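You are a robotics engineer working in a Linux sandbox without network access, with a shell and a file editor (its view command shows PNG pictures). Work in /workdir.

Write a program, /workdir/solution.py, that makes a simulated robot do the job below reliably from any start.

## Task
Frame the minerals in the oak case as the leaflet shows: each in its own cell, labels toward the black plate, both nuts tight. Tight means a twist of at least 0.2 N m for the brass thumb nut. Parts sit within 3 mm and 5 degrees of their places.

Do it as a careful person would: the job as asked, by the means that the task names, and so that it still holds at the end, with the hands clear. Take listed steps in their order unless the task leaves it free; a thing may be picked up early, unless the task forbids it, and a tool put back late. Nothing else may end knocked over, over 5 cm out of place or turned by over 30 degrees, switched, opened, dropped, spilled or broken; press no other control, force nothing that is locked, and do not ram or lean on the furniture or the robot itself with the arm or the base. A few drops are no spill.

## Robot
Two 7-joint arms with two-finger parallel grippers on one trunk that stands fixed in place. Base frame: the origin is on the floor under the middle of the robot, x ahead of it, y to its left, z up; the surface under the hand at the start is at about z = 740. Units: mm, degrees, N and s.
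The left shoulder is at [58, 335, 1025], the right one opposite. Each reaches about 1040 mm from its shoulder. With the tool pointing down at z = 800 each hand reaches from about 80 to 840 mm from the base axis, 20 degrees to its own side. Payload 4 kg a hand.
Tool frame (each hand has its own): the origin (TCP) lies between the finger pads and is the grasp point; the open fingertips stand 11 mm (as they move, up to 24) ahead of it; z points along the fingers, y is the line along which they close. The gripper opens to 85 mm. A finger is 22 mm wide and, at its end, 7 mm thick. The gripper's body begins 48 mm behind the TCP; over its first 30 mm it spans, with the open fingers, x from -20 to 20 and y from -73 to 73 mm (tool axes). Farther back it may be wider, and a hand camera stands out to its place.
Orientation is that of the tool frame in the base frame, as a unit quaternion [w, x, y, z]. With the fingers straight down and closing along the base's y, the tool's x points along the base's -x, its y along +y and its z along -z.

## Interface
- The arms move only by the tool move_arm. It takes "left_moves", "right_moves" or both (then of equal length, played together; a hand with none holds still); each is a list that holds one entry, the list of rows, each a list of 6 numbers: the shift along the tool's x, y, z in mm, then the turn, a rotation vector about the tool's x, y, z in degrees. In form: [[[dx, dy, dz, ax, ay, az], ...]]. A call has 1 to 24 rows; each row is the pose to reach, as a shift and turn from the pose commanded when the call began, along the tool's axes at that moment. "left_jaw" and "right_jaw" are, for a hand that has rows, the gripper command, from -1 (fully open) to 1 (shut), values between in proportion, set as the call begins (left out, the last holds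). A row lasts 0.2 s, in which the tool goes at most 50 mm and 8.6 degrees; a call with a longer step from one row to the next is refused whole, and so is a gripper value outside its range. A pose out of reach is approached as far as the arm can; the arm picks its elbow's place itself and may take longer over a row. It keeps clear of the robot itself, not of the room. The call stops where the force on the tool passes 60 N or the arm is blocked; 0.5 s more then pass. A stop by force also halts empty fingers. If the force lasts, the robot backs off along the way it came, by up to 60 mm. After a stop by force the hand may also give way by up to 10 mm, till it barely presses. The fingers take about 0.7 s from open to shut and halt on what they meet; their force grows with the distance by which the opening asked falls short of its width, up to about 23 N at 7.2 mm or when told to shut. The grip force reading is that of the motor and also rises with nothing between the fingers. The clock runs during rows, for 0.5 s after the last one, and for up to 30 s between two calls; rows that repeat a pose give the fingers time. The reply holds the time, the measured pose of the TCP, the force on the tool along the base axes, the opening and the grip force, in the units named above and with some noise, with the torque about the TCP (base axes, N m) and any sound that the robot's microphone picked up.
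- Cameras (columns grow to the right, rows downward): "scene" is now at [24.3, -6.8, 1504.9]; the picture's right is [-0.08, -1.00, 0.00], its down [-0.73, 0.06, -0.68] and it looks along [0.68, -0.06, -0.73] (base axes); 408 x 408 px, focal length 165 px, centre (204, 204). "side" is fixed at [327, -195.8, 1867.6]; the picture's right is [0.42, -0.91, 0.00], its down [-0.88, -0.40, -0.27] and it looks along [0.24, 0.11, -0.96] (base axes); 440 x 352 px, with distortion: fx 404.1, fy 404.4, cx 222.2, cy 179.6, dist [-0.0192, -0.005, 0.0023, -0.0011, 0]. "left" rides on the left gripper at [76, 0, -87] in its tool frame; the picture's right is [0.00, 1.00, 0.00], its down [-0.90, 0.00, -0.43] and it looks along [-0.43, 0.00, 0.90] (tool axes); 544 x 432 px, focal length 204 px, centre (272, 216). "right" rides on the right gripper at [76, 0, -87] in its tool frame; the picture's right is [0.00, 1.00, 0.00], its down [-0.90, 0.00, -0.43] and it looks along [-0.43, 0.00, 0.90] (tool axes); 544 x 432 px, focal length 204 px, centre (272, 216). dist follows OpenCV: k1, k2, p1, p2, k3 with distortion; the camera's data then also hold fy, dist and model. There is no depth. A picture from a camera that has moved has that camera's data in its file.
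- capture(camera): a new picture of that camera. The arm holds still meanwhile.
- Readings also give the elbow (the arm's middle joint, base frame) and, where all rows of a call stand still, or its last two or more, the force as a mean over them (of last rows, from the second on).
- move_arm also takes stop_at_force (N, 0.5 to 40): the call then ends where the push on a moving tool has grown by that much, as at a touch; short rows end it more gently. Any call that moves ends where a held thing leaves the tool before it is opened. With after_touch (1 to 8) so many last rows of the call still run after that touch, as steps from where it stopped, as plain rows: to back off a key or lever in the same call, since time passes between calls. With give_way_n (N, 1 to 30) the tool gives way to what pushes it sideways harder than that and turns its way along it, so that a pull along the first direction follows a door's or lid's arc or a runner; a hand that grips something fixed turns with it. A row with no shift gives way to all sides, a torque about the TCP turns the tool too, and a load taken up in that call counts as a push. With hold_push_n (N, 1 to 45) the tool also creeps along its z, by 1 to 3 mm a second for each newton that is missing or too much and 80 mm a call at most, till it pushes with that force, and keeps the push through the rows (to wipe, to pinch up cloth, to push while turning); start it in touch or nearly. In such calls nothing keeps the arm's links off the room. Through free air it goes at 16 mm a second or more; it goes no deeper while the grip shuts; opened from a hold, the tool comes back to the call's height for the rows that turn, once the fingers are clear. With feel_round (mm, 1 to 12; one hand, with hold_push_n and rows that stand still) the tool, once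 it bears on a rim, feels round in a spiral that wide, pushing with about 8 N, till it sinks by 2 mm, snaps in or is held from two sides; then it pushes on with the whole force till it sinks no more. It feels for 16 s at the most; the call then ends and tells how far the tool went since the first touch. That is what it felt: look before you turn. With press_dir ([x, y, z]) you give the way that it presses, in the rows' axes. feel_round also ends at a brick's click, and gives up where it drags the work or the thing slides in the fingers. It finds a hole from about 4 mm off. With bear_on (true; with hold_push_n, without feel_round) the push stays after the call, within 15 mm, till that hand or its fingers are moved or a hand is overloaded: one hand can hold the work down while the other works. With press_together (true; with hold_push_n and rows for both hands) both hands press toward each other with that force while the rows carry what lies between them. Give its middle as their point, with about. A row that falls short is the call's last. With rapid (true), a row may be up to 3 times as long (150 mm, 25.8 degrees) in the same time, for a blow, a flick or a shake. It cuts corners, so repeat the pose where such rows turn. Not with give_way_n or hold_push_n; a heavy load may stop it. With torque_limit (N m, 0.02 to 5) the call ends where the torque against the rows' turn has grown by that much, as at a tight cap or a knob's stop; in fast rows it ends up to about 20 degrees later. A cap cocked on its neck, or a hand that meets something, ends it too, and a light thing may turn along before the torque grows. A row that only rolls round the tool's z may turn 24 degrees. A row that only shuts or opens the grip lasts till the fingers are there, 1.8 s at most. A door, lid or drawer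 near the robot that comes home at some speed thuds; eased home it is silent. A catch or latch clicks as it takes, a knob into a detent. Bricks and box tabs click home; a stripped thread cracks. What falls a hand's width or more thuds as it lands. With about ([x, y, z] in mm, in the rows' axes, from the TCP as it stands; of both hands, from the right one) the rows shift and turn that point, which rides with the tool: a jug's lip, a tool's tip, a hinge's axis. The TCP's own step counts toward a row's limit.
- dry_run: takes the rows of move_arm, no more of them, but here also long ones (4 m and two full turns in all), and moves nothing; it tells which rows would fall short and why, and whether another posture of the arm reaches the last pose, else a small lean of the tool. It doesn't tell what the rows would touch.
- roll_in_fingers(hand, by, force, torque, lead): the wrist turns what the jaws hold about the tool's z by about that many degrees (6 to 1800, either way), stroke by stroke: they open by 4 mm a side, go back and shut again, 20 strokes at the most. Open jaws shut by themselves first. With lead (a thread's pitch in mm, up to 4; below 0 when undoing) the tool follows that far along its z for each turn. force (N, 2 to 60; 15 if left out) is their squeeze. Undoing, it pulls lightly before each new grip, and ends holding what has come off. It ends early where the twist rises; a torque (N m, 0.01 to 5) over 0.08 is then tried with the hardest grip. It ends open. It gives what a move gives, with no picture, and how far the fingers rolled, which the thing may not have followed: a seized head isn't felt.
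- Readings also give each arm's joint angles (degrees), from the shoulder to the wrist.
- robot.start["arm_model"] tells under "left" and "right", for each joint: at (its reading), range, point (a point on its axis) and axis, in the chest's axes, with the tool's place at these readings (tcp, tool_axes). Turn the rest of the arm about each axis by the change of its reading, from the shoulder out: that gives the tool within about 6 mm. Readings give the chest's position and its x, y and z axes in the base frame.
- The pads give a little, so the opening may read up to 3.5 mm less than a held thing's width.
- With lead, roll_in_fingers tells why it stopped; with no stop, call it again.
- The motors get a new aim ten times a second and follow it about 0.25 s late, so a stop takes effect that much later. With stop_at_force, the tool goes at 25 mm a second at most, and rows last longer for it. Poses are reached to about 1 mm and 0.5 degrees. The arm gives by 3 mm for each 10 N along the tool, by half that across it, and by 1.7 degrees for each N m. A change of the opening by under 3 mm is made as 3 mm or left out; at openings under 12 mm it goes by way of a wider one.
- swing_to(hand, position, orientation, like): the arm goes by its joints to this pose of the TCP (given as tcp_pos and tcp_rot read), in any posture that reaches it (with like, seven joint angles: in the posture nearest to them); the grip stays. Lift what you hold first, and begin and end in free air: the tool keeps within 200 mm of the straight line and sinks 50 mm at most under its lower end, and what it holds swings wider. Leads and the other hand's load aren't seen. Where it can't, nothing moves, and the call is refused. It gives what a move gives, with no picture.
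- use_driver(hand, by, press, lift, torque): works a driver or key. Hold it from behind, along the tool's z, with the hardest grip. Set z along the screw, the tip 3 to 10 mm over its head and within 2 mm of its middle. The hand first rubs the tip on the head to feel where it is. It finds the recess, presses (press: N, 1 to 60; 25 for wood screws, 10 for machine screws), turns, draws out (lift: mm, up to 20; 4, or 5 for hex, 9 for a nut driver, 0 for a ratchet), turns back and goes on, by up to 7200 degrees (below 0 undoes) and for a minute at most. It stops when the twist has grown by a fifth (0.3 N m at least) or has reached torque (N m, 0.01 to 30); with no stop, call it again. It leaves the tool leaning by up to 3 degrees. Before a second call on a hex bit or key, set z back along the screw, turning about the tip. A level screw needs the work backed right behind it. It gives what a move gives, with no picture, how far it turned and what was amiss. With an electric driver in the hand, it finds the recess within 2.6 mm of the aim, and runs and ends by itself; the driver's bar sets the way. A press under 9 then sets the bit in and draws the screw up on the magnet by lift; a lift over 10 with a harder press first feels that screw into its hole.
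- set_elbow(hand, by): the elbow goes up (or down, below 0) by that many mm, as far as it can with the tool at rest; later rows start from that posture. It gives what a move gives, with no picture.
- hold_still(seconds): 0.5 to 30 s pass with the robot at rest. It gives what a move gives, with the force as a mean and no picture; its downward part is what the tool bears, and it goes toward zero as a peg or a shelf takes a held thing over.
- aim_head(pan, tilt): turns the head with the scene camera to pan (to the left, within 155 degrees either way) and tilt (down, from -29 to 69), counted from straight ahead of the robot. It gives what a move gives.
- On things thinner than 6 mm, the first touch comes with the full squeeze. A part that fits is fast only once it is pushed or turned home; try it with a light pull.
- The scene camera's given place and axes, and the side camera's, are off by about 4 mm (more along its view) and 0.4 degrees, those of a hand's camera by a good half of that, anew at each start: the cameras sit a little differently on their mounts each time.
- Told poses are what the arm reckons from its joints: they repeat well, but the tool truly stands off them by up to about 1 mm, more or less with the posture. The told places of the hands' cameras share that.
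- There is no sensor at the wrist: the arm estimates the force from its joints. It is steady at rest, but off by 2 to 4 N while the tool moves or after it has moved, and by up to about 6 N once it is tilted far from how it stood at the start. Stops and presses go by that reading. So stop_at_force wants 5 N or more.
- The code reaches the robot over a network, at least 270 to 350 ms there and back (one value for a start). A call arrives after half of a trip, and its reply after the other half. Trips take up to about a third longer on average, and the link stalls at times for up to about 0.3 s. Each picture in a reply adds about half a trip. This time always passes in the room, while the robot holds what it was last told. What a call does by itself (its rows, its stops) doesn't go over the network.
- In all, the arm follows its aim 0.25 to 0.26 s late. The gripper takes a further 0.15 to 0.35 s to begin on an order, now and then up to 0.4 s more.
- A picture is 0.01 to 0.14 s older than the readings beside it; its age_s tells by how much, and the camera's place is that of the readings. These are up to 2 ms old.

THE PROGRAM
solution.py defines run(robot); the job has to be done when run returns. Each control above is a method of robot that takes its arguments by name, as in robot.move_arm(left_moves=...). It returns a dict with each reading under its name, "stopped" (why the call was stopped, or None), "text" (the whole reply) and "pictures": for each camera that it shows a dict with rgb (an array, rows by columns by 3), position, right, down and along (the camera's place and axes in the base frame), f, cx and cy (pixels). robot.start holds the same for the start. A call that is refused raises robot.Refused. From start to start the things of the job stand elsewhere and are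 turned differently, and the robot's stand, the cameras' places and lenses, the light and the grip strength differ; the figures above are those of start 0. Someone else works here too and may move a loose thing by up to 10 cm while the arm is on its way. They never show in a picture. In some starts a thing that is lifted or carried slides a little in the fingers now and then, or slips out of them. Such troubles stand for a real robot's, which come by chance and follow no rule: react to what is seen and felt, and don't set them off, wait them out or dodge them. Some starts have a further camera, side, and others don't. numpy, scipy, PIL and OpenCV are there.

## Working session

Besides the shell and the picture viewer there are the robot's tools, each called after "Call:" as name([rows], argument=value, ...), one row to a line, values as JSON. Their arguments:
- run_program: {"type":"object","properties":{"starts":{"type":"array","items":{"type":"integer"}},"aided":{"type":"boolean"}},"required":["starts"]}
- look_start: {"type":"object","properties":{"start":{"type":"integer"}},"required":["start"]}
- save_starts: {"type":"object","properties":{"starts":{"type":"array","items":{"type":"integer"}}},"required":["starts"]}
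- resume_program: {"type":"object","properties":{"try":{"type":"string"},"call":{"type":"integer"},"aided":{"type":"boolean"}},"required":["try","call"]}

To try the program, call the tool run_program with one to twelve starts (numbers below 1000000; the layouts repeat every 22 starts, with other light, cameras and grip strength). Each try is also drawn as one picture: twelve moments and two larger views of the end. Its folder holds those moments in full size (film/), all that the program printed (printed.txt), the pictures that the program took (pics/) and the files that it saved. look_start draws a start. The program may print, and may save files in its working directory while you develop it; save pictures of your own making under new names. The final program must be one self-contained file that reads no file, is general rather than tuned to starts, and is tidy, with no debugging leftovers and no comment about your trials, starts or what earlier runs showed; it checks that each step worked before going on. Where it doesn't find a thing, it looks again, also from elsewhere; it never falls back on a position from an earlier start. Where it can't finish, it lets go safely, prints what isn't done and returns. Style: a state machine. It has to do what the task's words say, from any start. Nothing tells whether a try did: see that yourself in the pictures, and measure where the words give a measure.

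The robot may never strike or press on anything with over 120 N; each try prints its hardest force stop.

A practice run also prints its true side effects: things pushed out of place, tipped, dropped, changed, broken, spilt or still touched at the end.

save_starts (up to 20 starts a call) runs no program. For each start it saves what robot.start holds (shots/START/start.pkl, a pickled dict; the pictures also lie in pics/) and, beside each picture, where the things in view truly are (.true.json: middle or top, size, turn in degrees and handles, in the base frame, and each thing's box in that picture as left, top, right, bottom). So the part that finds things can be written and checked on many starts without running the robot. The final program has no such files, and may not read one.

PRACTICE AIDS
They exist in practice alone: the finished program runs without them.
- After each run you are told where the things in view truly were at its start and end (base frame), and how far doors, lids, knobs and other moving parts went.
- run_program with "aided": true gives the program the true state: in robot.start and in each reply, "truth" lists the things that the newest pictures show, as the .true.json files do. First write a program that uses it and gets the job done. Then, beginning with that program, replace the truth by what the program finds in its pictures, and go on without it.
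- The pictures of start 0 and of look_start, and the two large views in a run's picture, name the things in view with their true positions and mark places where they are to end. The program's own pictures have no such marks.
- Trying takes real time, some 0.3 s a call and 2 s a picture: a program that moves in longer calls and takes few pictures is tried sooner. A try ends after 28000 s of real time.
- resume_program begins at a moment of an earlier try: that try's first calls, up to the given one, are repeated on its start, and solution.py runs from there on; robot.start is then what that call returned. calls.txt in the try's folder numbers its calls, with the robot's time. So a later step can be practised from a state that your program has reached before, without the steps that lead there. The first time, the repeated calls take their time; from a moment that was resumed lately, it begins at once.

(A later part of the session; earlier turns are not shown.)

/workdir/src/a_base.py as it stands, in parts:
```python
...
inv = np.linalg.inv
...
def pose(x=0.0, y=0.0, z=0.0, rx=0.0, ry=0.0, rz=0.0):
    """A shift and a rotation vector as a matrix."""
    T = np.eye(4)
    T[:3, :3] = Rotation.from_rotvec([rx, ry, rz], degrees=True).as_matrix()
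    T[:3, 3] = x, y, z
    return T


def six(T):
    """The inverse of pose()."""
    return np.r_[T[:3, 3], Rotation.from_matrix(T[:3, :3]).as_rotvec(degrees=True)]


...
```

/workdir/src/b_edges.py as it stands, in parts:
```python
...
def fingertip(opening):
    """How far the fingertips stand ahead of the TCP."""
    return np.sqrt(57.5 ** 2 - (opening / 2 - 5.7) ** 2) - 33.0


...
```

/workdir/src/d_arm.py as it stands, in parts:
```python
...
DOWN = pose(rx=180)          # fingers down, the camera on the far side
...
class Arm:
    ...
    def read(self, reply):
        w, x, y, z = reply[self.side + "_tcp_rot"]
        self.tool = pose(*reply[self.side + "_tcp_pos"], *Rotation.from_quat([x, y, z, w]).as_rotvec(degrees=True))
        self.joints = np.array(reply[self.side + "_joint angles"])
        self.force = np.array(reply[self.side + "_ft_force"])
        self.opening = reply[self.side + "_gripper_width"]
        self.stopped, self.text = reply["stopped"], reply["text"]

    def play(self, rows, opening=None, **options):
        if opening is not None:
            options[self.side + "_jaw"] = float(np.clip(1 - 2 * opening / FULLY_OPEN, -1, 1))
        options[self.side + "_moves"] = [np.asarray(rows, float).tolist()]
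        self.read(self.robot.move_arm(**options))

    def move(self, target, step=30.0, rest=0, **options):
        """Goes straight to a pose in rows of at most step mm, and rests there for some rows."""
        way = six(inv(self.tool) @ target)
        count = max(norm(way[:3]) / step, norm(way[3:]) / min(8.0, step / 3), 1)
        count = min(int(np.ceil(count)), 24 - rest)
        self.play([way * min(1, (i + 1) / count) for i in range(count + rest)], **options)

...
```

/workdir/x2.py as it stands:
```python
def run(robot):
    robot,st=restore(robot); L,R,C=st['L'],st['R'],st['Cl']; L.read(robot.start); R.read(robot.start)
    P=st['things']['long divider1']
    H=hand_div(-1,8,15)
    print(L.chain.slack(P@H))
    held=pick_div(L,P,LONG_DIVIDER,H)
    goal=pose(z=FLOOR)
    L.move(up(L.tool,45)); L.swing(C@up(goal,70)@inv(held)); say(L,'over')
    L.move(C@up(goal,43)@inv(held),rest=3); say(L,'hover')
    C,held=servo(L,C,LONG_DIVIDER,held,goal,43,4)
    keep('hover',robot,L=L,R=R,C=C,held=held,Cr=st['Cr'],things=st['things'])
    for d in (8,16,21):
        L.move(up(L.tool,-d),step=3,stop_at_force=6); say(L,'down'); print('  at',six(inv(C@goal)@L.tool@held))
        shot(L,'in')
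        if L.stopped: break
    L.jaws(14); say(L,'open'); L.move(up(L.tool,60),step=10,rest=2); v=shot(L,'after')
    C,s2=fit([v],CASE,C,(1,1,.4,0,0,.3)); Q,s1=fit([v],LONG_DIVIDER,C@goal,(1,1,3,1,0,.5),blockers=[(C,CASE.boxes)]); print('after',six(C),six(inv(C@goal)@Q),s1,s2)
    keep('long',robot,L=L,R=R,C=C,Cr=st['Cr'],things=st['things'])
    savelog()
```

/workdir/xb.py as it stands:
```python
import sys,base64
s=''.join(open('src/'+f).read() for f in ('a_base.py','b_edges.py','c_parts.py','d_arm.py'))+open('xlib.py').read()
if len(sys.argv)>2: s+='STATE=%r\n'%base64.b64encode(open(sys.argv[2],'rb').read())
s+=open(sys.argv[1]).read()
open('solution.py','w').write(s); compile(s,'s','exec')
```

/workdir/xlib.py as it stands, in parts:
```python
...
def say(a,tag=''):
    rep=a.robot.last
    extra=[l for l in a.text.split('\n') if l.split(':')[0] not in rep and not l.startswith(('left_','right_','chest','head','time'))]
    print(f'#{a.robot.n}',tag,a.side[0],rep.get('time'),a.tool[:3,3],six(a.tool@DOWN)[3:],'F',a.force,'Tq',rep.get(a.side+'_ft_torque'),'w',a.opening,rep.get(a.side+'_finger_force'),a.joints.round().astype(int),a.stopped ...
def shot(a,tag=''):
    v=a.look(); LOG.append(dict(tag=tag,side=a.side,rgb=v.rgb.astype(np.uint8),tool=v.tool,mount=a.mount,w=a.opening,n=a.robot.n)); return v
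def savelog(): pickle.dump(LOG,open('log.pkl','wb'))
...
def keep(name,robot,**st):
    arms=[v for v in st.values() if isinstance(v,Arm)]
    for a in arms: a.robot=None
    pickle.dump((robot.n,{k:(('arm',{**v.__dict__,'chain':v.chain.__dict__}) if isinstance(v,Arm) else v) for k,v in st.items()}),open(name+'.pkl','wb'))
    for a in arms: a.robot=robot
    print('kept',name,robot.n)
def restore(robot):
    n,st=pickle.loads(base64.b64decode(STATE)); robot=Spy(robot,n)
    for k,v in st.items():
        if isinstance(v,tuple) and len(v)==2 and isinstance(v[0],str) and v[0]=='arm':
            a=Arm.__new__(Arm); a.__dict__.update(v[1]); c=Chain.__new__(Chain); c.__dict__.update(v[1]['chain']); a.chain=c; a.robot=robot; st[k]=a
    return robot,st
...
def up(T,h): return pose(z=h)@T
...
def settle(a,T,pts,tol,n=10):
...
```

View /workdir/v/a.png

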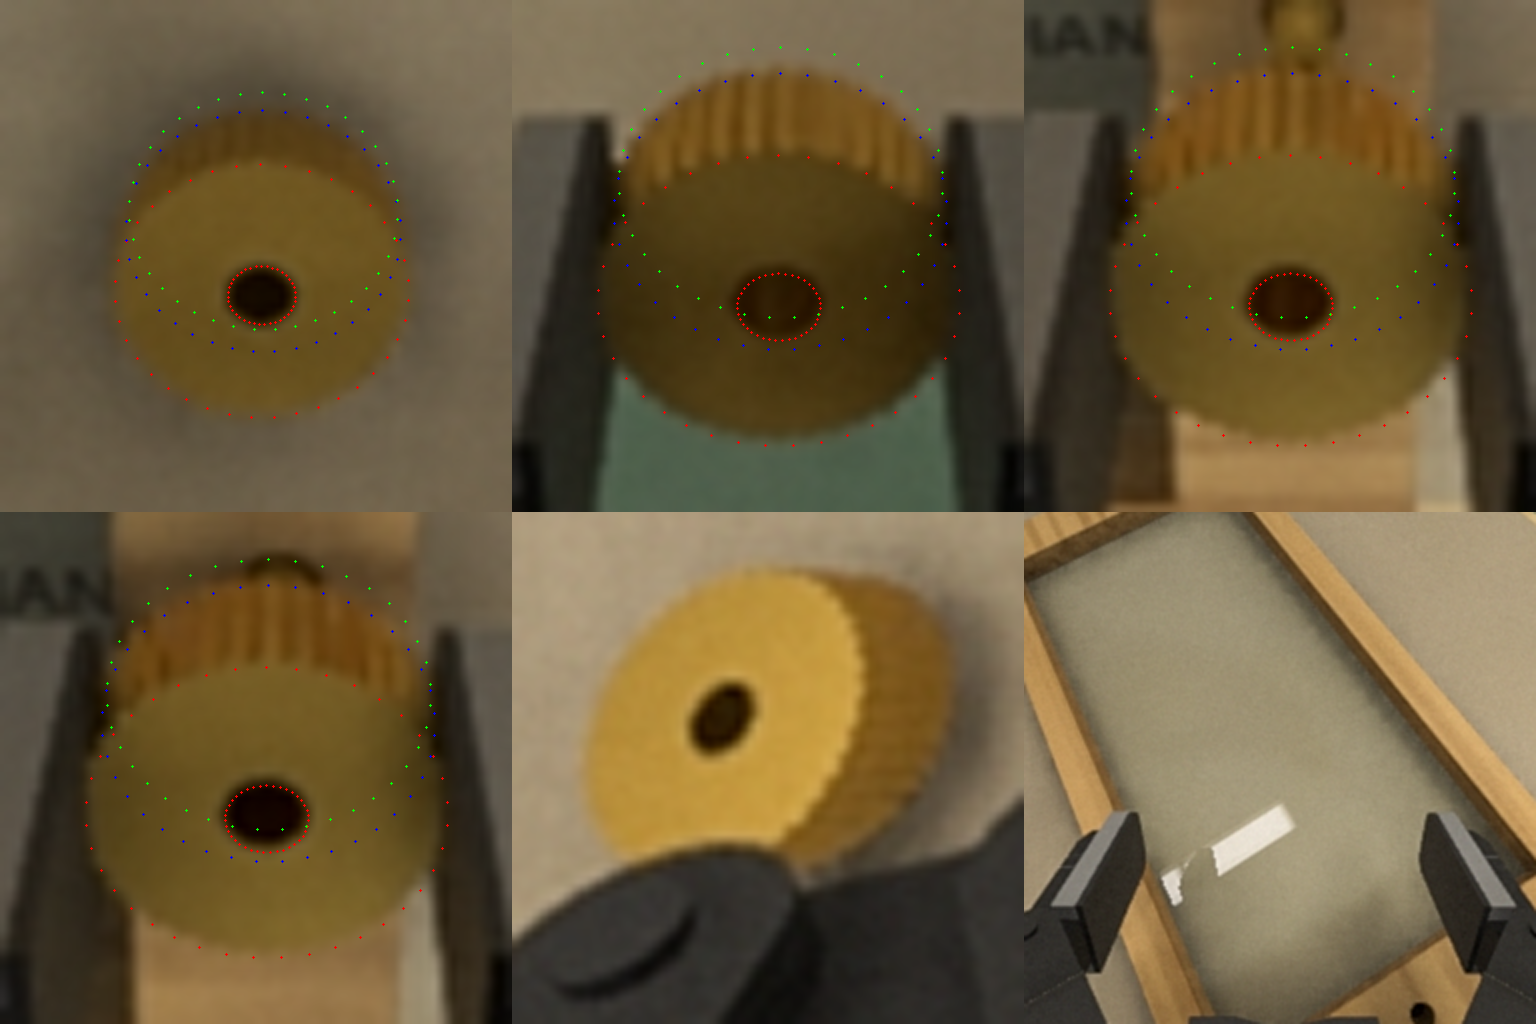

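```bash
cd /workdir && cat > x3.py <<'EOF'
def run(robot):
    robot,st=restore(robot); L,R,C,S=st['L'],st['R'],st['C'],st['S']; L.read(robot.r.hold_still(seconds=.5)); robot.n+=1; R.read(robot.r.hold_still(seconds=.5)); robot.n+=1
    a=R; H=pose(z=3)@DOWN@pose(z=-fingertip(26)); held=inv(H)@pose(x=.4)
    settle(a,up(S,3)@inv(held),held[None,:3,3],.3); say(a,'hover')
    a.move(up(a.tool,-12),step=1.5,stop_at_force=5); say(a,'touch'); print(six(inv(S)@a.tool@held)); shot(a,'touch')
    keep('s2k',robot,L=L,R=R,C=C,things=st['things'],held=held,S=S)
    a.play(np.zeros((3,6)),hold_push_n=8,feel_round=3); say(a,'feel'); print(six(inv(S)@a.tool@held)); shot(a,'felt')
    keep('s2l',robot,L=L,R=R,C=C,things=st['things'],held=held,S=S)
    for i in range(3):
        a.play([[0,0,0,0,0,15*(k+1)] for k in range(10)],hold_push_n=5,torque_limit=.15); say(a,'turn'); print(six(inv(S)@a.tool@held)); break
    for i in range(4):
        a.read(robot.roll_in_fingers(hand='right',by=720,force=15,torque=.3,lead=1.0)); say(a,'roll'); print(six(inv(S)@a.tool@held)); shot(a,'rolled')
    savelog()
EOF
python3 xb.py x3.py s2j.pkl
```

```text
(no output)
```

Call:
resume_program(try="021_start2", call=131)

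```text
start 2: the program ran to its end; ended at 560 s after 25 calls; force stops 0; side effects: none; picture: runs/022_start2/film.png
truly, at the start (base frame, mm): oak specimen case middle [641.0, 111.0, 784.0], turned -81.0 degrees; long divider middle [764.0, 131.0, 760.0], turned -81.0 degrees; short divider middle [793.0, 297.0, 760.0], turned -81.0 degrees; short divider middle [818.0, 139.0, 760.0], turned -81.0 degrees; short divider middle [843.0, -19.0, 760.0], turned -81.0 degrees; amethyst specimen middle [601.0, 511.0, 767.0], turned -78.0 degrees; pyrite specimen middle [541.0, 323.0, 766.0], turned -85.0 degrees; malachite specimen middle [701.0, 438.0, 766.0], turned -79.0 degrees; rose quartz specimen middle [514.0, 497.0, 767.0], turned -76.0 degrees; jasper specimen middle [628.0, 337.0, 766.0], turned -83.0 degrees; lapis specimen middle [715.0, 351.0, 766.0], turned -77.0 degrees; calcite specimen middle [527.0, 410.0, 767.0], turned -86.0 degrees; obsidian specimen middle [614.0, 424.0, 767.0], turned -80.0 degrees; glazed oak front middle [754.0, -220.0, 756.0], turned 9.0 degrees; brass thumb nut middle [640.0, -107.0, 756.0], turned -81.0 degrees; brass thumb nut middle [714.0, -95.0, 756.0], turned -81.0 degrees
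truly, at the end (base frame, mm): oak specimen case middle [640.0, 111.0, 784.0], turned -81.0 degrees; long divider middle [640.0, 111.0, 766.0], turned -81.0 degrees; short divider middle [793.0, 297.0, 760.0], turned -81.0 degrees; short divider middle [818.0, 139.0, 760.0], turned -81.0 degrees; short divider middle [843.0, -19.0, 760.0], turned -81.0 degrees; amethyst specimen middle [601.0, 511.0, 767.0], turned -78.0 degrees; pyrite specimen middle [541.0, 323.0, 766.0], turned -85.0 degrees; malachite specimen middle [701.0, 438.0, 766.0], turned -79.0 degrees; rose quartz specimen middle [514.0, 497.0, 767.0], turned -76.0 degrees; jasper specimen middle [628.0, 337.0, 766.0], turned -83.0 degrees; lapis specimen middle [715.0, 351.0, 766.0], turned -77.0 degrees; calcite specimen middle [527.0, 410.0, 767.0], turned -86.0 degrees; obsidian specimen middle [614.0, 424.0, 767.0], turned -80.0 degrees; glazed oak front middle [647.0, 113.0, 815.0], turned 102.0 degrees; brass thumb nut middle [665.0, -25.0, 842.0], turned 148.0 degrees; brass thumb nut middle [714.0, -95.0, 756.0], turned -81.0 degrees
  settled 10 1.98
#143 hover r 294.8 [662.5 -21.3 856.1] [-0.11 -0.46  8.83] F [-1.9 -1.  11.2] Tq [0.42, -0.39, -0.07] w 26.0 22.0 [ 28  61   1  41  -1  78 -18]  
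#144 touch r 296.4 [661.3 -21.3 856.5] [-0.34 -0.46  8.95] F [-0.9 -1.7  2.5] Tq [0.43, -0.33, -0.02] w 26.0 21.9 [ 28  61   1  41  -1  78 -18] stopped in row 4 (right hand): the force on the tool changed by as much as was asked; the commanded pose now lies on the row's line, as far along as the tool got 
[ 0.64  0.93  9.39 -0.04  0.02  0.08]
kept s2k 145
#146 feel r 314.3 [661.8 -21.5 856.4] [ 0.  -0.8 10.1] F [1.5 0.7 7.1] Tq [0.27, -0.3, -0.06] w 26.0 22.0 [ 28  60   1  42  -1  77 -17]  
[ 1.27  0.82  9.29  0.28 -0.35  1.23]
kept s2l 147
#148 turn r 319.6 [660.6 -22.5 858.4] [   0.15   -0.45 -139.5 ] F [-2.7 -0.3  2.7] Tq [0.26, -0.54, -0.07] w 26.0 22.0 [  36   62   28   42  -24   80 -157]  
[  -1.08   -0.34   11.3    -0.34    0.13 -148.37]
#149 roll r 378.6 [660.9 -22.8 859.5] [  -0.74   -0.74 -139.5 ] F [-1.3 -1.2  1.6] Tq [0.15, -0.19, -0.07] w 38.9 0.0 [  35   62   26   40  -22   82 -158]  
[  -1.12   -0.85   12.4    -1.29   -0.1  -148.36]
#151 roll r 438.4 [661.2 -21.7 859.5] [  -0.45   -0.74 -139.4 ] F [-2.1 -0.6  1.2] Tq [0.29, -0.39, -0.16] w 39.2 0.0 [  35   62   25   40  -22   81 -158]  
[  -0.55    0.21   12.4    -0.98   -0.13 -148.26]
#153 roll r 498.6 [662.7 -22.9 862.3] [  -0.     -0.45 -139.4 ] F [-2.1 -0.1  1.8] Tq [0.1, -0.39, -0.1] w 38.1 0.0 [  34   62   24   40  -21   81 -158]  
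[   0.91   -1.09   15.18   -0.5     0.15 -148.26]
#155 roll r 559.0 [665.  -24.8 866.3] [  -0.45   -0.74 -139.76] F [-1.2 -1.6  2.1] Tq [0.39, -0.21, -0.09] w 38.4 0.1 [  34   62   24   38  -21   83 -158]  
[   2.78   -3.48   19.15   -0.98   -0.13 -148.62]
```

```bash
cd /workdir; ls; wc -l src/*.py xlib.py xb.py x1.py x2.py x3.py dev.py truth.py; cat src/a_base.py src/b_edges.py
```

```text
cal0.pkl
cal5.pkl
dev.py
m1.py
m3h.py
mont.py
old
pics
reach.py
runs
s2cal.pkl
s2g.pkl
s2hover.pkl
s2j.pkl
s2long.pkl
shots
solution.py
src
start0
t.py
tiles2.pkl
truth.py
v
x1.py
x2.py
x3.py
xb.py
xlib.py
   72 src/a_base.py
  210 src/b_edges.py
   84 src/c_parts.py
  102 src/d_arm.py
   66 xlib.py
    5 xb.py
   24 x1.py
   19 x2.py
   13 x3.py
   30 dev.py
    7 truth.py
  632 total
import itertools

import cv2
import numpy as np
from scipy.optimize import least_squares
from scipy.spatial.transform import Rotation

# ----------------------------------------------------------------------------
# Poses: 4 x 4 matrices, mm and degrees
# ----------------------------------------------------------------------------

X, Y, Z = np.eye(3)
inv = np.linalg.inv
norm = np.linalg.norm


def pose(x=0.0, y=0.0, z=0.0, rx=0.0, ry=0.0, rz=0.0):
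    """A shift and a rotation vector as a matrix."""
    T = np.eye(4)
    T[:3, :3] = Rotation.from_rotvec([rx, ry, rz], degrees=True).as_matrix()
    T[:3, 3] = x, y, z
    return T


def six(T):
    """The inverse of pose()."""
    return np.r_[T[:3, 3], Rotation.from_matrix(T[:3, :3]).as_rotvec(degrees=True)]


def apply(T, points):
    return np.asarray(points, float) @ T[:3, :3].T + T[:3, 3]


def yaw_of(T):
    return np.degrees(np.arctan2(T[1, 0], T[0, 0]))


def lean_of(T):
    """The angle between a frame's z axis and the vertical."""
    return np.degrees(np.arccos(np.clip(T[2, 2], -1, 1)))


def wrap(angle, period=360.0):
    return (angle + period / 2) % period - period / 2


def at_height(T, z):
    return pose(z=z - T[2, 3]) @ T


def frame(axes, origin):
    """The pose with the nearest true rotation to these x, y and z axes."""
    u, _, vt = np.linalg.svd(np.transpose(axes))
    T = pose(*origin)
    T[:3, :3] = u @ vt
    return T


def about(point, turn):
    """A turn (a rotation vector) about a point."""
    T = np.eye(4)
    T[:3, :3] = cv2.Rodrigues(np.radians(np.asarray(turn, float)))[0]
    T[:3, 3] = point - T[:3, :3] @ point
    return T


def gap(A, B):
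    """The distance and the angle between two poses."""
    step = six(inv(A) @ B)
    return norm(step[:3]), norm(step[3:])


# ----------------------------------------------------------------------------
# Fitting edge models to pictures
# ----------------------------------------------------------------------------

class Shape:
    """Points on a thing's edges, in its own frame, and the boxes it is made of.

    Each point lies between two faces. Its tint weighs red, green and blue so
    that the first face (for an outline: the whole body) outshines what is next to it.
    """

    def __init__(self):
        self.rows = np.zeros((0, 13))
        self.boxes = []

    def add(self, points, face, side, tint, outline=False):
        parts = [np.broadcast_to(np.asarray(v, float), np.shape(points)) for v in (points, face, side, tint)]
        self.rows = np.r_[self.rows, np.c_[np.hstack(parts), np.full(len(points), outline)]]

    def line(self, a, b, face, side, tint, outline=False, step=2.5, trim=1.2):
        a, b = np.asarray(a, float), np.asarray(b, float)
        length = norm(b - a)
        along = np.linspace(trim, length - trim, max(2, int(length / step)))
        self.add(a + np.outer(along / length, b - a), face, side, tint, outline)

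    def rectangle(self, low, high, z, tint, face=Z, hole=False, **how):
        (x0, y0), (x1, y1), out = low, high, -1 if hole else 1
        for a, b, side in (((x0, y0), (x1, y0), -Y), ((x0, y1), (x1, y1), Y),
                           ((x0, y0), (x0, y1), -X), ((x1, y0), (x1, y1), X)):
            self.line((*a, z), (*b, z), face, out * side, tint, **how)

    def circle(self, centre, radius, tint, face=Z, hole=False, outline=False, count=24):
        angles = np.arange(count) * 2 * np.pi / count
        out = np.c_[np.cos(angles), np.sin(angles), 0 * angles]
        self.add(centre + radius * out, face, -out if hole else out, tint, outline)

    def box(self, low, high):
        self.boxes.append((low, high))


def hidden(points, eye, T, boxes):
    """Which points lie behind one of the boxes (given in the frame T) as seen from the eye."""
    if not len(boxes):
        return np.zeros(len(points), bool)
    boxes, back = np.asarray(boxes, float), inv(T)
    start = apply(back, points)[:, None]
    ray = apply(back, eye) - start
    ray[np.abs(ray) < 1e-9] = 1e-9
    a, b = (boxes[:, 0] - start) / ray, (boxes[:, 1] - start) / ray
    enter, leave = np.minimum(a, b).max(2), np.maximum(a, b).min(2)
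    return ((enter < leave) & (leave > 0) & (enter < 1)).any(1)


class View:
    """A hand camera's picture with the poses of the camera and the tool."""

    def __init__(self, picture, tool, mount, opening):
        self.rgb = picture["rgb"].astype(np.float32)
        self.smooth = cv2.GaussianBlur(160 * (self.rgb / 160) ** 2.2, (0, 0), 0.7)
        self.f = picture["f"]
        self.centre = np.array([picture["cx"], picture["cy"]]) - 0.5
        self.tool, self.camera, self.opening = tool, tool @ mount, opening

    def project(self, points, camera=None):
        local = apply(inv(self.camera if camera is None else camera), points)
        return self.centre + self.f * local[..., :2] / np.maximum(local[..., 2:], 1e-3)

    def colours(self, pixels):
        """The picture at pixel places of the shape (n, m, 2)."""
        return cv2.remap(self.smooth, pixels.astype(np.float32), None, cv2.INTER_CUBIC,
                         borderMode=cv2.BORDER_REPLICATE)

    def sees(self, points, blockers=(), gripper=True, border=4):
        pixels, size = self.project(points), np.array(self.rgb.shape[1::-1])
        seen = ((pixels > border) & (pixels < size - 1 - border)).all(1)
        if gripper:
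            blockers = [*blockers, (self.tool, gripper_boxes(self.opening, margin=2.5))]
        for T, boxes in blockers:
            seen &= ~hidden(points, self.camera[:3, 3], T, boxes)
        return seen


class Match:
    """The places in a view where the edges of a shape, expected at T, show."""

    def __init__(self, view, shape, T, reach, blockers=(), gripper=True):
        rows, eye = shape.rows, apply(inv(T), view.camera[:3, 3])
        points, face, side = rows[:, :3], rows[:, 3:6], rows[:, 6:9]
        outline = rows[:, 12] > 0
        sight = (eye - points) / norm(eye - points, axis=1, keepdims=True)
        first, second = (face * sight).sum(1), (side * sight).sum(1)
        use = np.where(outline, first * second < 0, first > 0.15)
        use &= view.sees(apply(T, points + 0.3 * (face + side)), [*blockers, (T, shape.boxes)], gripper)
        self.view, self.expected = view, int(use.sum())
        self.index, self.points = np.flatnonzero(use), points[use]
        self.pixels = self.normals = np.zeros((0, 2))
        if not self.expected:
            return
        inward = -(side + face * outline[:, None])[use]
        pixels = view.project(apply(T, self.points))
        along = view.project(apply(T, self.points + 0.1 * np.cross(face, side)[use])) - pixels
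        along /= norm(along, axis=1, keepdims=True) + 1e-12
        normals = along[:, ::-1] * [1, -1]
        normals *= np.sign(((view.project(apply(T, self.points + 0.1 * inward)) - pixels) * normals).sum(1))[:, None]
        steps = np.arange(-reach - 1, reach + 1.01, 0.5)
        lines = pixels[:, None] + steps[:, None] * normals[:, None]
        colour = sum(view.colours(lines + k * along[:, None]) for k in (-1, 0, 1)) / 3
        profile = (colour * rows[use, None, 9:12]).sum(2)
        slope = profile[:, 2:] - profile[:, :-2]
        left, middle, right = slope[:, :-2], slope[:, 1:-1], slope[:, 2:]
        peaks = np.where((middle >= left) & (middle > right), middle, 0)
        best = (peaks / (1 + 0.5 * (steps[2:-2] / reach) ** 2)).argmax(1)
        pick = np.arange(len(best)), best
        offset = steps[2:-2][best] + 0.25 * (left[pick] - right[pick]) / np.minimum(
            left[pick] - 2 * middle[pick] + right[pick], -1e-6)
        found = peaks[pick] > FAINTEST_EDGE
        self.index, self.points, self.normals = self.index[found], self.points[found], normals[found]
        self.pixels = (pixels + offset[:, None] * normals)[found]

    def misses(self, T, camera=None):
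        """By how many pixels the shape at T misses each edge."""
        return ((self.view.project(apply(T, self.points), camera) - self.pixels) * self.normals).sum(1)


def solve(misses, prior, start, scale):
    """Robust least squares of pixel misses and a weighted prior, by Gauss-Newton steps."""
    value = np.array(start, float)
    for _ in range(5):
        miss, held = misses(value), prior(value)
        nudges = value + 1e-3 * np.eye(len(value))
        weight = 1 / (1 + (miss / scale) ** 2) / EDGE_NOISE
        slopes = np.array([np.r_[(misses(v) - miss) * weight, prior(v) - held] for v in nudges]).T * 1e3
        step = np.linalg.lstsq(slopes, -np.r_[miss * weight, held], rcond=None)[0]
        value += step
        if np.abs(step).max() < 0.01:
            break
    return value


def fit(views, shape, T, spread, reaches=(5, 3, 1.5), blockers=()):
    """Refines the pose T; spread tells how far off its six coordinates may be.

    Returns the pose and the share of the expected edge points that agree with it.
    """
    spread = np.asarray(spread, float)
    basis = np.eye(6)[spread > 0]
    value = np.zeros(len(basis))

    def placed(v):
        return T @ pose(*v @ basis)

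    for reach in reaches:
        matches = [Match(view, shape, placed(value), reach, blockers) for view in views]
        if sum(len(m.points) for m in matches) < 12:
            return T, 0.0
        value = solve(lambda v: np.concatenate([m.misses(placed(v)) for m in matches]),
                      lambda v: v / spread[spread > 0], value, 0.4 * reach)
    agree = sum((np.abs(m.misses(placed(value))) < 0.7).sum() for m in matches)
    return placed(value), agree / sum(m.expected for m in matches)


FAINTEST_EDGE = 2.5
EDGE_NOISE = 0.6


def fingertip(opening):
    """How far the fingertips stand ahead of the TCP."""
    return np.sqrt(57.5 ** 2 - (opening / 2 - 5.7) ** 2) - 33.0


def gripper_boxes(opening, margin=0.0):
    """The palm, the fingers and their links, in the tool frame."""
    tip, half_gap = fingertip(opening), opening / 2
    boxes = [((-38, -38, -140), (38, 38, -62)), ((-22, -25, -62), (22, 25, -50))]
    for half, near, far, bottom, top in ((11, 0, 7, 0, 38), (11, 0, 13, 6, 38), (14, 0, 20, 38, 50),
                                         (14, 0, 33, 44, 60), (20, -0.5 * half_gap, 45, 55, 75),
                                         (20, -half_gap, 58, 68, 110)):
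        for sign in (1, -1):
            ys = sorted((sign * (half_gap + near), sign * min(half_gap + far, 76)))
            boxes.append(((-half, ys[0], tip - top), (half, ys[1], tip - bottom)))
    return np.array(boxes, float) + np.array([-margin, margin])[:, None]


def calibrate(views, told_mount, shape, T):
    """Finds the camera's true mount and the pose of a level thing from views from several sides.

    The unknowns are the thing's place and yaw, the mount's error, and a small error of the arm in each view.
    """
    spread = np.r_[10, 10, 10, 5, [2.5] * 3, [0.3] * 3, np.tile([0.25] * 3 + [0.04] * 3, len(views))]
    value = np.zeros(len(spread))

    def unpack(v):
        mount = told_mount @ pose(*v[4:10])
        cameras = [view.tool @ pose(*error) @ mount for view, error in zip(views, v[10:].reshape(-1, 6))]
        return T @ pose(*v[:3], rz=v[3]), mount, cameras

    def misses(v):
        placed, _, cameras = unpack(v)
        return np.concatenate([match.misses(placed, camera) for match, camera in zip(matches, cameras)])

    for reach in (8, 5, 3, 1.5):
        placed, _, cameras = unpack(value)
        for view, camera in zip(views, cameras):
            view.camera = camera
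        matches = [Match(view, shape, placed, reach) for view in views]
        value = solve(misses, lambda v: v / spread, value, 0.4 * reach)
    share = (np.abs(misses(value)) < 0.7).sum() / max(1, sum(match.expected for match in matches))
    return *unpack(value)[:2], share
```

```bash
cd /workdir; cat src/c_parts.py src/d_arm.py
```

```text
# ----------------------------------------------------------------------------
# The kit. The case's frame lies in the middle of its underside, x away from the
# black plate and y to the left; each part's frame lies in its underside too.
# ----------------------------------------------------------------------------

OUTER, INNER = np.array([74.0, 148.0]), np.array([60.0, 122.0])
FLOOR, RIM, STUD_TOP, STUD_Y = 6.0, 46.0, 71.0, 136.0
SLOT_YS = (-62.0, 0.0, 62.0)
DIVIDER_HEIGHT, LONG_HALF, SHORT_HALF = 22.0, 125.25, 63.25
TILE_HALF, TILE_HEIGHT, STONE_X, STONE_TOP = 27.5, 8.0, 4.0, 37.0
FRONT_HEIGHT = 14.0
NUT_RADIUS, NUT_HEIGHT = 13.0, 15.0

OAK, WHITE, DARK, BRASS = (1, 0, -0.5), (0.2, 0.3, 0.5), (-0.4, -0.4, -0.2), (0.5, 0.5, -1)


def add_walls(shape, height):
    (x, y), (inner_x, inner_y) = OUTER, INNER + 0.8
    for low, high in (((inner_x, -y), (x, y)), ((-x, -y), (-inner_x, y)),
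                      ((-x, inner_y), (x, y)), ((-x, -y), (x, -inner_y))):
        shape.box((*low, 0), (*high, height - 0.1))


def case_shape():
    shape = Shape()
    shape.rectangle(-OUTER, OUTER, RIM, OAK)
    x, y = INNER
    ends = [-y, *(slot + side for slot in SLOT_YS for side in (-2.5, 2.5)), y]
    for sign in (1, -1):
        for a, b in zip(ends[::2], ends[1::2]):
            shape.line((sign * x, a, RIM), (sign * x, b, RIM), Z, -sign * X, OAK)
        for side in (1, -1):
            shape.line((side * 2.5, sign * y, RIM), (side * x, sign * y, RIM), Z, -sign * Y, OAK)
            shape.line((side * 2.5, sign * y, RIM), (side * 2.5, sign * (y + 4), RIM), Z, -side * X, OAK)
            for slot in SLOT_YS:
                edge = slot + side * 2.5
                shape.line((sign * x, edge, RIM), (sign * (x + 4), edge, RIM), Z, -side * Y, OAK)
        shape.box((-3, sign * STUD_Y - 3, RIM), (3, sign * STUD_Y + 3, STUD_TOP))
    add_walls(shape, RIM)
    return shape


def divider_shape(half, notches=()):
    """A divider along y, known by its white top."""
    shape = Shape()
    ends = [-half, *(notch + side for notch in notches for side in (-3.75, 3.75)), half]
    for a, b in zip(ends[::2], ends[1::2]):
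        shape.rectangle((-2, a), (2, b), DIVIDER_HEIGHT, WHITE)
    shape.box((-2, -half, 0), (2, half, DIVIDER_HEIGHT - 0.1))
    return shape


def tile_shape():
    shape = Shape()
    corner = np.array([TILE_HALF, TILE_HALF])
    shape.rectangle(-corner, corner, TILE_HEIGHT, DARK, outline=True, trim=3)
    shape.rectangle(-corner, corner, 0, DARK, face=-Z, outline=True, trim=3)
    shape.rectangle((-25.45, -24.15), (-14.15, 24.15), TILE_HEIGHT, WHITE)
    shape.box((STONE_X - 15, -13, TILE_HEIGHT), (STONE_X + 15, 13, STONE_TOP))
    return shape


def front_shape():
    shape = Shape()
    shape.rectangle(-OUTER, OUTER, FRONT_HEIGHT, OAK)
    shape.rectangle(-INNER, INNER, FRONT_HEIGHT, OAK, hole=True)
    for sign in (1, -1):
        shape.circle((0, sign * STUD_Y, FRONT_HEIGHT), 3.7, OAK, hole=True, count=12)
    add_walls(shape, FRONT_HEIGHT)
    return shape


def nut_shape():
    shape = Shape()
    shape.circle((0, 0, NUT_HEIGHT), NUT_RADIUS, BRASS, outline=True, count=48)
    shape.circle((0, 0, 4), NUT_RADIUS, BRASS, face=-Z, outline=True, count=48)
    shape.circle((0, 0, NUT_HEIGHT), 3, (0.5, 0.5, 0), hole=True)
    return shape


CASE, TILE, FRONT, NUT = case_shape(), tile_shape(), front_shape(), nut_shape()
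LONG_DIVIDER, SHORT_DIVIDER = divider_shape(LONG_HALF, SLOT_YS), divider_shape(SHORT_HALF)


# ----------------------------------------------------------------------------
# The arms
# ----------------------------------------------------------------------------

DOWN = pose(rx=180)          # fingers down, the camera on the far side
FULLY_OPEN = 85.0


class Chain:
    """An arm's joints, after the model that the robot tells."""

    def __init__(self, model, chest):
        self.at, self.limits = np.array(model["at"]), np.array(model["range"])
        self.points = apply(chest, model["point"])
        self.axes = np.array(model["axis"]) @ chest[:3, :3].T
        self.axes /= norm(self.axes, axis=1, keepdims=True)
        self.tool = chest @ frame(model["tool_axes"], model["tcp"])
        self.shoulder, elbow, wrist = self.points[1::2]
        self.wrist = apply(inv(self.tool), wrist)
        self.length = norm(elbow - self.shoulder) + norm(wrist - elbow)

    def slack(self, tool):
        """How much farther the arm could stretch than this pose needs."""
        return self.length - norm(apply(tool, self.wrist) - self.shoulder)

    def forward(self, joints):
        T, points, axes = np.eye(4), [], []
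        for point, axis, turn in zip(self.points, self.axes, joints - self.at):
            points.append(apply(T, point))
            axes.append(T[:3, :3] @ axis)
            T = T @ about(point, axis * turn)
        return T @ self.tool, np.array(points), np.array(axes)

    def posture(self, tool):
        """The joint angles that reach a pose with the elbow on top, or None."""
        ahead = apply(tool, self.wrist) - self.shoulder
        joints = np.array([self.axes[0, 2] * np.degrees(np.arctan2(ahead[1], ahead[0])), 45, 0, 70, 0, 60, 0])
        free = [0, 1, 3, 4, 5, 6]
        for _ in range(40):
            T, points, axes = self.forward(joints)
            miss = np.r_[tool[:3, 3] - T[:3, 3], 5 * six(tool @ inv(T))[3:]]
            if norm(miss) < 0.5:
                room = np.minimum(joints - self.limits[:, 0], self.limits[:, 1] - joints)
                return joints if room.min() > 4 else None
            slopes = np.c_[np.radians(np.cross(axes, T[:3, 3] - points)), 5 * axes][free].T
            step = np.linalg.solve(slopes.T @ slopes + 0.02 * np.eye(6), slopes.T @ miss)
            joints[free] += step * min(1, 20 / np.abs(step).max())
            joints[3] = max(joints[3], 3)
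        return None


class Arm:
    """One arm with its gripper and camera."""

    def __init__(self, robot, side):
        self.robot, self.side = robot, side
        start = robot.start
        self.chain = Chain(start["arm_model"][side], frame(start["chest axes"], start["chest position"]))
        self.read(start)
        self.told_mount = inv(self.tool) @ camera_pose(start["pictures"][side])
        self.mount = self.told_mount

    def read(self, reply):
        w, x, y, z = reply[self.side + "_tcp_rot"]
        self.tool = pose(*reply[self.side + "_tcp_pos"], *Rotation.from_quat([x, y, z, w]).as_rotvec(degrees=True))
        self.joints = np.array(reply[self.side + "_joint angles"])
        self.force = np.array(reply[self.side + "_ft_force"])
        self.opening = reply[self.side + "_gripper_width"]
        self.stopped, self.text = reply["stopped"], reply["text"]

    def play(self, rows, opening=None, **options):
        if opening is not None:
            options[self.side + "_jaw"] = float(np.clip(1 - 2 * opening / FULLY_OPEN, -1, 1))
        options[self.side + "_moves"] = [np.asarray(rows, float).tolist()]
        self.read(self.robot.move_arm(**options))

    def move(self, target, step=30.0, rest=0, **options):
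        """Goes straight to a pose in rows of at most step mm, and rests there for some rows."""
        way = six(inv(self.tool) @ target)
        count = max(norm(way[:3]) / step, norm(way[3:]) / min(8.0, step / 3), 1)
        count = min(int(np.ceil(count)), 24 - rest)
        self.play([way * min(1, (i + 1) / count) for i in range(count + rest)], **options)

    def jaws(self, opening):
        self.play(np.zeros((5, 6)), opening)

    def swing(self, target):
        """Goes to a pose through free air by the joints, and ends with the elbow on top."""
        x, y, z, w = Rotation.from_matrix(target[:3, :3]).as_quat()
        self.read(self.robot.swing_to(hand=self.side, position=target[:3, 3].tolist(), orientation=[w, x, y, z],
                                      like=self.chain.posture(target).tolist()))

    def look(self):
        picture = self.robot.capture(camera=self.side)["pictures"][self.side]
        self.tool = camera_pose(picture) @ inv(self.told_mount)
        return View(picture, self.tool, self.mount, self.opening)


def camera_pose(picture):
    return frame([picture["right"], picture["down"], picture["along"]], picture["position"])
```

```bash
cd /workdir; cat xb.py xlib.py x3.py; echo ------; cat x1.py
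```

```text
import sys,base64
s=''.join(open('src/'+f).read() for f in ('a_base.py','b_edges.py','c_parts.py','d_arm.py'))+open('xlib.py').read()
if len(sys.argv)>2: s+='STATE=%r\n'%base64.b64encode(open(sys.argv[2],'rb').read())
s+=open(sys.argv[1]).read()
open('solution.py','w').write(s); compile(s,'s','exec')
# ---- development helpers ----
import pickle, base64, time
np.set_printoptions(suppress=True, precision=2, linewidth=200)
LOG=[]
class Spy:
    def __init__(s, robot, n=0): s.r=robot; s.start=robot.start; s.Refused=robot.Refused; s.n=n; s.last=robot.start
    def __getattr__(s, name):
        f=getattr(s.r,name)
        def g(**kw):
            s.n+=1; rep=f(**kw); s.last=rep
            return rep
        return g
def say(a,tag=''):
    rep=a.robot.last
    extra=[l for l in a.text.split('\n') if l.split(':')[0] not in rep and not l.startswith(('left_','right_','chest','head','time'))]
    print(f'#{a.robot.n}',tag,a.side[0],rep.get('time'),a.tool[:3,3],six(a.tool@DOWN)[3:],'F',a.force,'Tq',rep.get(a.side+'_ft_torque'),'w',a.opening,rep.get(a.side+'_finger_force'),a.joints.round().astype(int),a.stopped or '',extra or '')
def shot(a,tag=''):
    v=a.look(); LOG.append(dict(tag=tag,side=a.side,rgb=v.rgb.astype(np.uint8),tool=v.tool,mount=a.mount,w=a.opening,n=a.robot.n)); return v
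def savelog(): pickle.dump(LOG,open('log.pkl','wb'))
def thing(robot,name):
    return [pose(t['centre'][0],t['centre'][1],749,rz=t['yaw']+90) for t in robot.start['truth'] if t['name'].startswith(name)]
def keep(name,robot,**st):
    arms=[v for v in st.values() if isinstance(v,Arm)]
    for a in arms: a.robot=None
    pickle.dump((robot.n,{k:(('arm',{**v.__dict__,'chain':v.chain.__dict__}) if isinstance(v,Arm) else v) for k,v in st.items()}),open(name+'.pkl','wb'))
    for a in arms: a.robot=robot
    print('kept',name,robot.n)
def restore(robot):
    n,st=pickle.loads(base64.b64decode(STATE)); robot=Spy(robot,n)
    for k,v in st.items():
        if isinstance(v,tuple) and len(v)==2 and isinstance(v[0],str) and v[0]=='arm':
            a=Arm.__new__(Arm); a.__dict__.update(v[1]); c=Chain.__new__(Chain); c.__dict__.update(v[1]['chain']); a.chain=c; a.robot=robot; st[k]=a
    return robot,st
def hand_div(side,off,pitch,roll=0,tip=6):
    tip+=11*np.sin(np.radians(abs(pitch)))
    return pose(y=off,z=tip)@pose(rz=90*side)@pose(ry=-pitch)@pose(z=8)@pose(rx=roll)@pose(z=-8)@DOWN@pose(z=-fingertip(4))
def up(T,h): return pose(z=h)@T
def pick_div(a,P,shape,H,roll_H=None):
    G=H if roll_H is None else roll_H
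    a.swing(up(P@G,110)); a.jaws(22); say(a,'over')
    v=shot(a,'div'); P,sh=fit([v],shape,P,(3,3,0,0,0,2)); print('fit1',six(P),sh)
    a.move(up(P@G,35),rest=2); say(a,'near')
    v=shot(a,'div'); P,sh=fit([v],shape,P,(1,1,0,0,0,.5),(3,1.5)); print('fit2',six(P),sh)
    a.move(P@G,step=8,rest=1,stop_at_force=10); say(a,'down')
    a.jaws(0); say(a,'shut'); shot(a,'shut')
    a.move(up(a.tool,6),step=2,rest=1); say(a,'lift6')
    a.move(up(a.tool,25),step=5,rest=2); say(a,'lift')
    v=shot(a,'held'); Q,sh=fit([v],shape,v.tool@inv(H),(.7,2,2,2,.3,.5)); held=inv(v.tool)@Q; print('held',six(H@held),sh)
    return held
def servo(a,C,shape,held,goal,h,n=3):
    for i in range(n):
        v=shot(a,'servo')
        Q,s1=fit([v],shape,v.tool@held,(.4,1,.7,.7,.1,.2),(3,1.5)); held=inv(v.tool)@Q
        C,s2=fit([v],CASE,C,(1,1,.4,0,0,.3),(3,1.5),[(Q,shape.boxes)])
        e=six(inv(C@up(goal,h))@Q); print('servo',e,round(s1,2),round(s2,2),six(C))
        if abs(e[:2]).max()<.2 and abs(e[5])<.06: break
        a.move(C@up(goal,h)@inv(held),rest=3); say(a,'corr')
    return C,held
def settle(a,T,pts,tol,n=10):
    dn=np.r_[T[:3,:3].T@[0,0,-1],0,0,0]; yaw=np.r_[0,0,0,T[:3,:3].T@Z]
    for k in range(n):
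        w=six(inv(a.tool)@T)*(1 if k==0 else .6); d=-3*dn+1.2*yaw
        a.play([w+d,w+d,w-3*dn,w-3*dn,w,w,w,w])
        e=norm((apply(a.tool,pts)-apply(T,pts))[:,:2],axis=1).max()
        if e<tol: break
    print('  settled',k+1,round(e,2))
def run(robot):
    robot,st=restore(robot); L,R,C,S=st['L'],st['R'],st['C'],st['S']; L.read(robot.r.hold_still(seconds=.5)); robot.n+=1; R.read(robot.r.hold_still(seconds=.5)); robot.n+=1
    a=R; H=pose(z=3)@DOWN@pose(z=-fingertip(26)); held=inv(H)@pose(x=.4)
    settle(a,up(S,3)@inv(held),held[None,:3,3],.3); say(a,'hover')
    a.move(up(a.tool,-12),step=1.5,stop_at_force=5); say(a,'touch'); print(six(inv(S)@a.tool@held)); shot(a,'touch')
    keep('s2k',robot,L=L,R=R,C=C,things=st['things'],held=held,S=S)
    a.play(np.zeros((3,6)),hold_push_n=8,feel_round=3); say(a,'feel'); print(six(inv(S)@a.tool@held)); shot(a,'felt')
    keep('s2l',robot,L=L,R=R,C=C,things=st['things'],held=held,S=S)
    for i in range(3):
        a.play([[0,0,0,0,0,15*(k+1)] for k in range(10)],hold_push_n=5,torque_limit=.15); say(a,'turn'); print(six(inv(S)@a.tool@held)); break
    for i in range(4):
        a.read(robot.roll_in_fingers(hand='right',by=720,force=15,torque=.3,lead=1.0)); say(a,'roll'); print(six(inv(S)@a.tool@held)); shot(a,'rolled')
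    savelog()
------
def run(robot):
    robot=Spy(robot)
    L,R=Arm(robot,'left'),Arm(robot,'right')
    C0=thing(robot,'oak spec')[0]
    print(L.chain.length,L.chain.wrist)
    for a,sg in((L,1),(R,-1)):
        T=pose(350,sg*380,1030)@DOWN
        print(a.chain.posture(T)); a.swing(T); say(a,'park'); print(a.text)
    st={}
    for a,sg in((R,-1),(L,1)):
        V=[]
        for yaw,lean in ((0,0),(80,0),(80,25),(0,30),(-80,25),(-80,0)):
            for extra in range(0,45,3):
                d=C0[:3,3]-a.chain.shoulder; ax=np.cross(Z,d); ax/=norm(ax)
                T=about(apply(C0,(0,0,RIM)),-ax*(lean+extra))@C0@pose(z=RIM+115,rz=yaw)@pose(x=-45)@DOWN
                if a.chain.slack(T)>20 and a.chain.posture(T) is not None: break
            a.swing(T); say(a,'cal'); print('   err',six(inv(T)@a.tool),a.chain.posture(T).round())
            t0=a.tool; a.play(np.zeros((1,6))); print('   creep',six(inv(t0)@a.tool)); t0=a.tool
            V.append(shot(a,'cal')); print('   pic',six(inv(t0)@a.tool))
        t=time.time(); C,m,share=calibrate(V,a.told_mount,CASE,C0); a.mount=m
        print('cal',six(C),six(inv(a.told_mount)@m),share,time.time()-t); st['C'+a.side[0]]=C
        a.swing(pose(350,sg*380,1030)@DOWN)
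    keep('cal',robot,L=L,R=R,things={t['name']+str(i):pose(t['centre'][0],t['centre'][1],749,rz=t['yaw']+90) for i,t in enumerate(robot.start['truth'])},**st)
    savelog()
```

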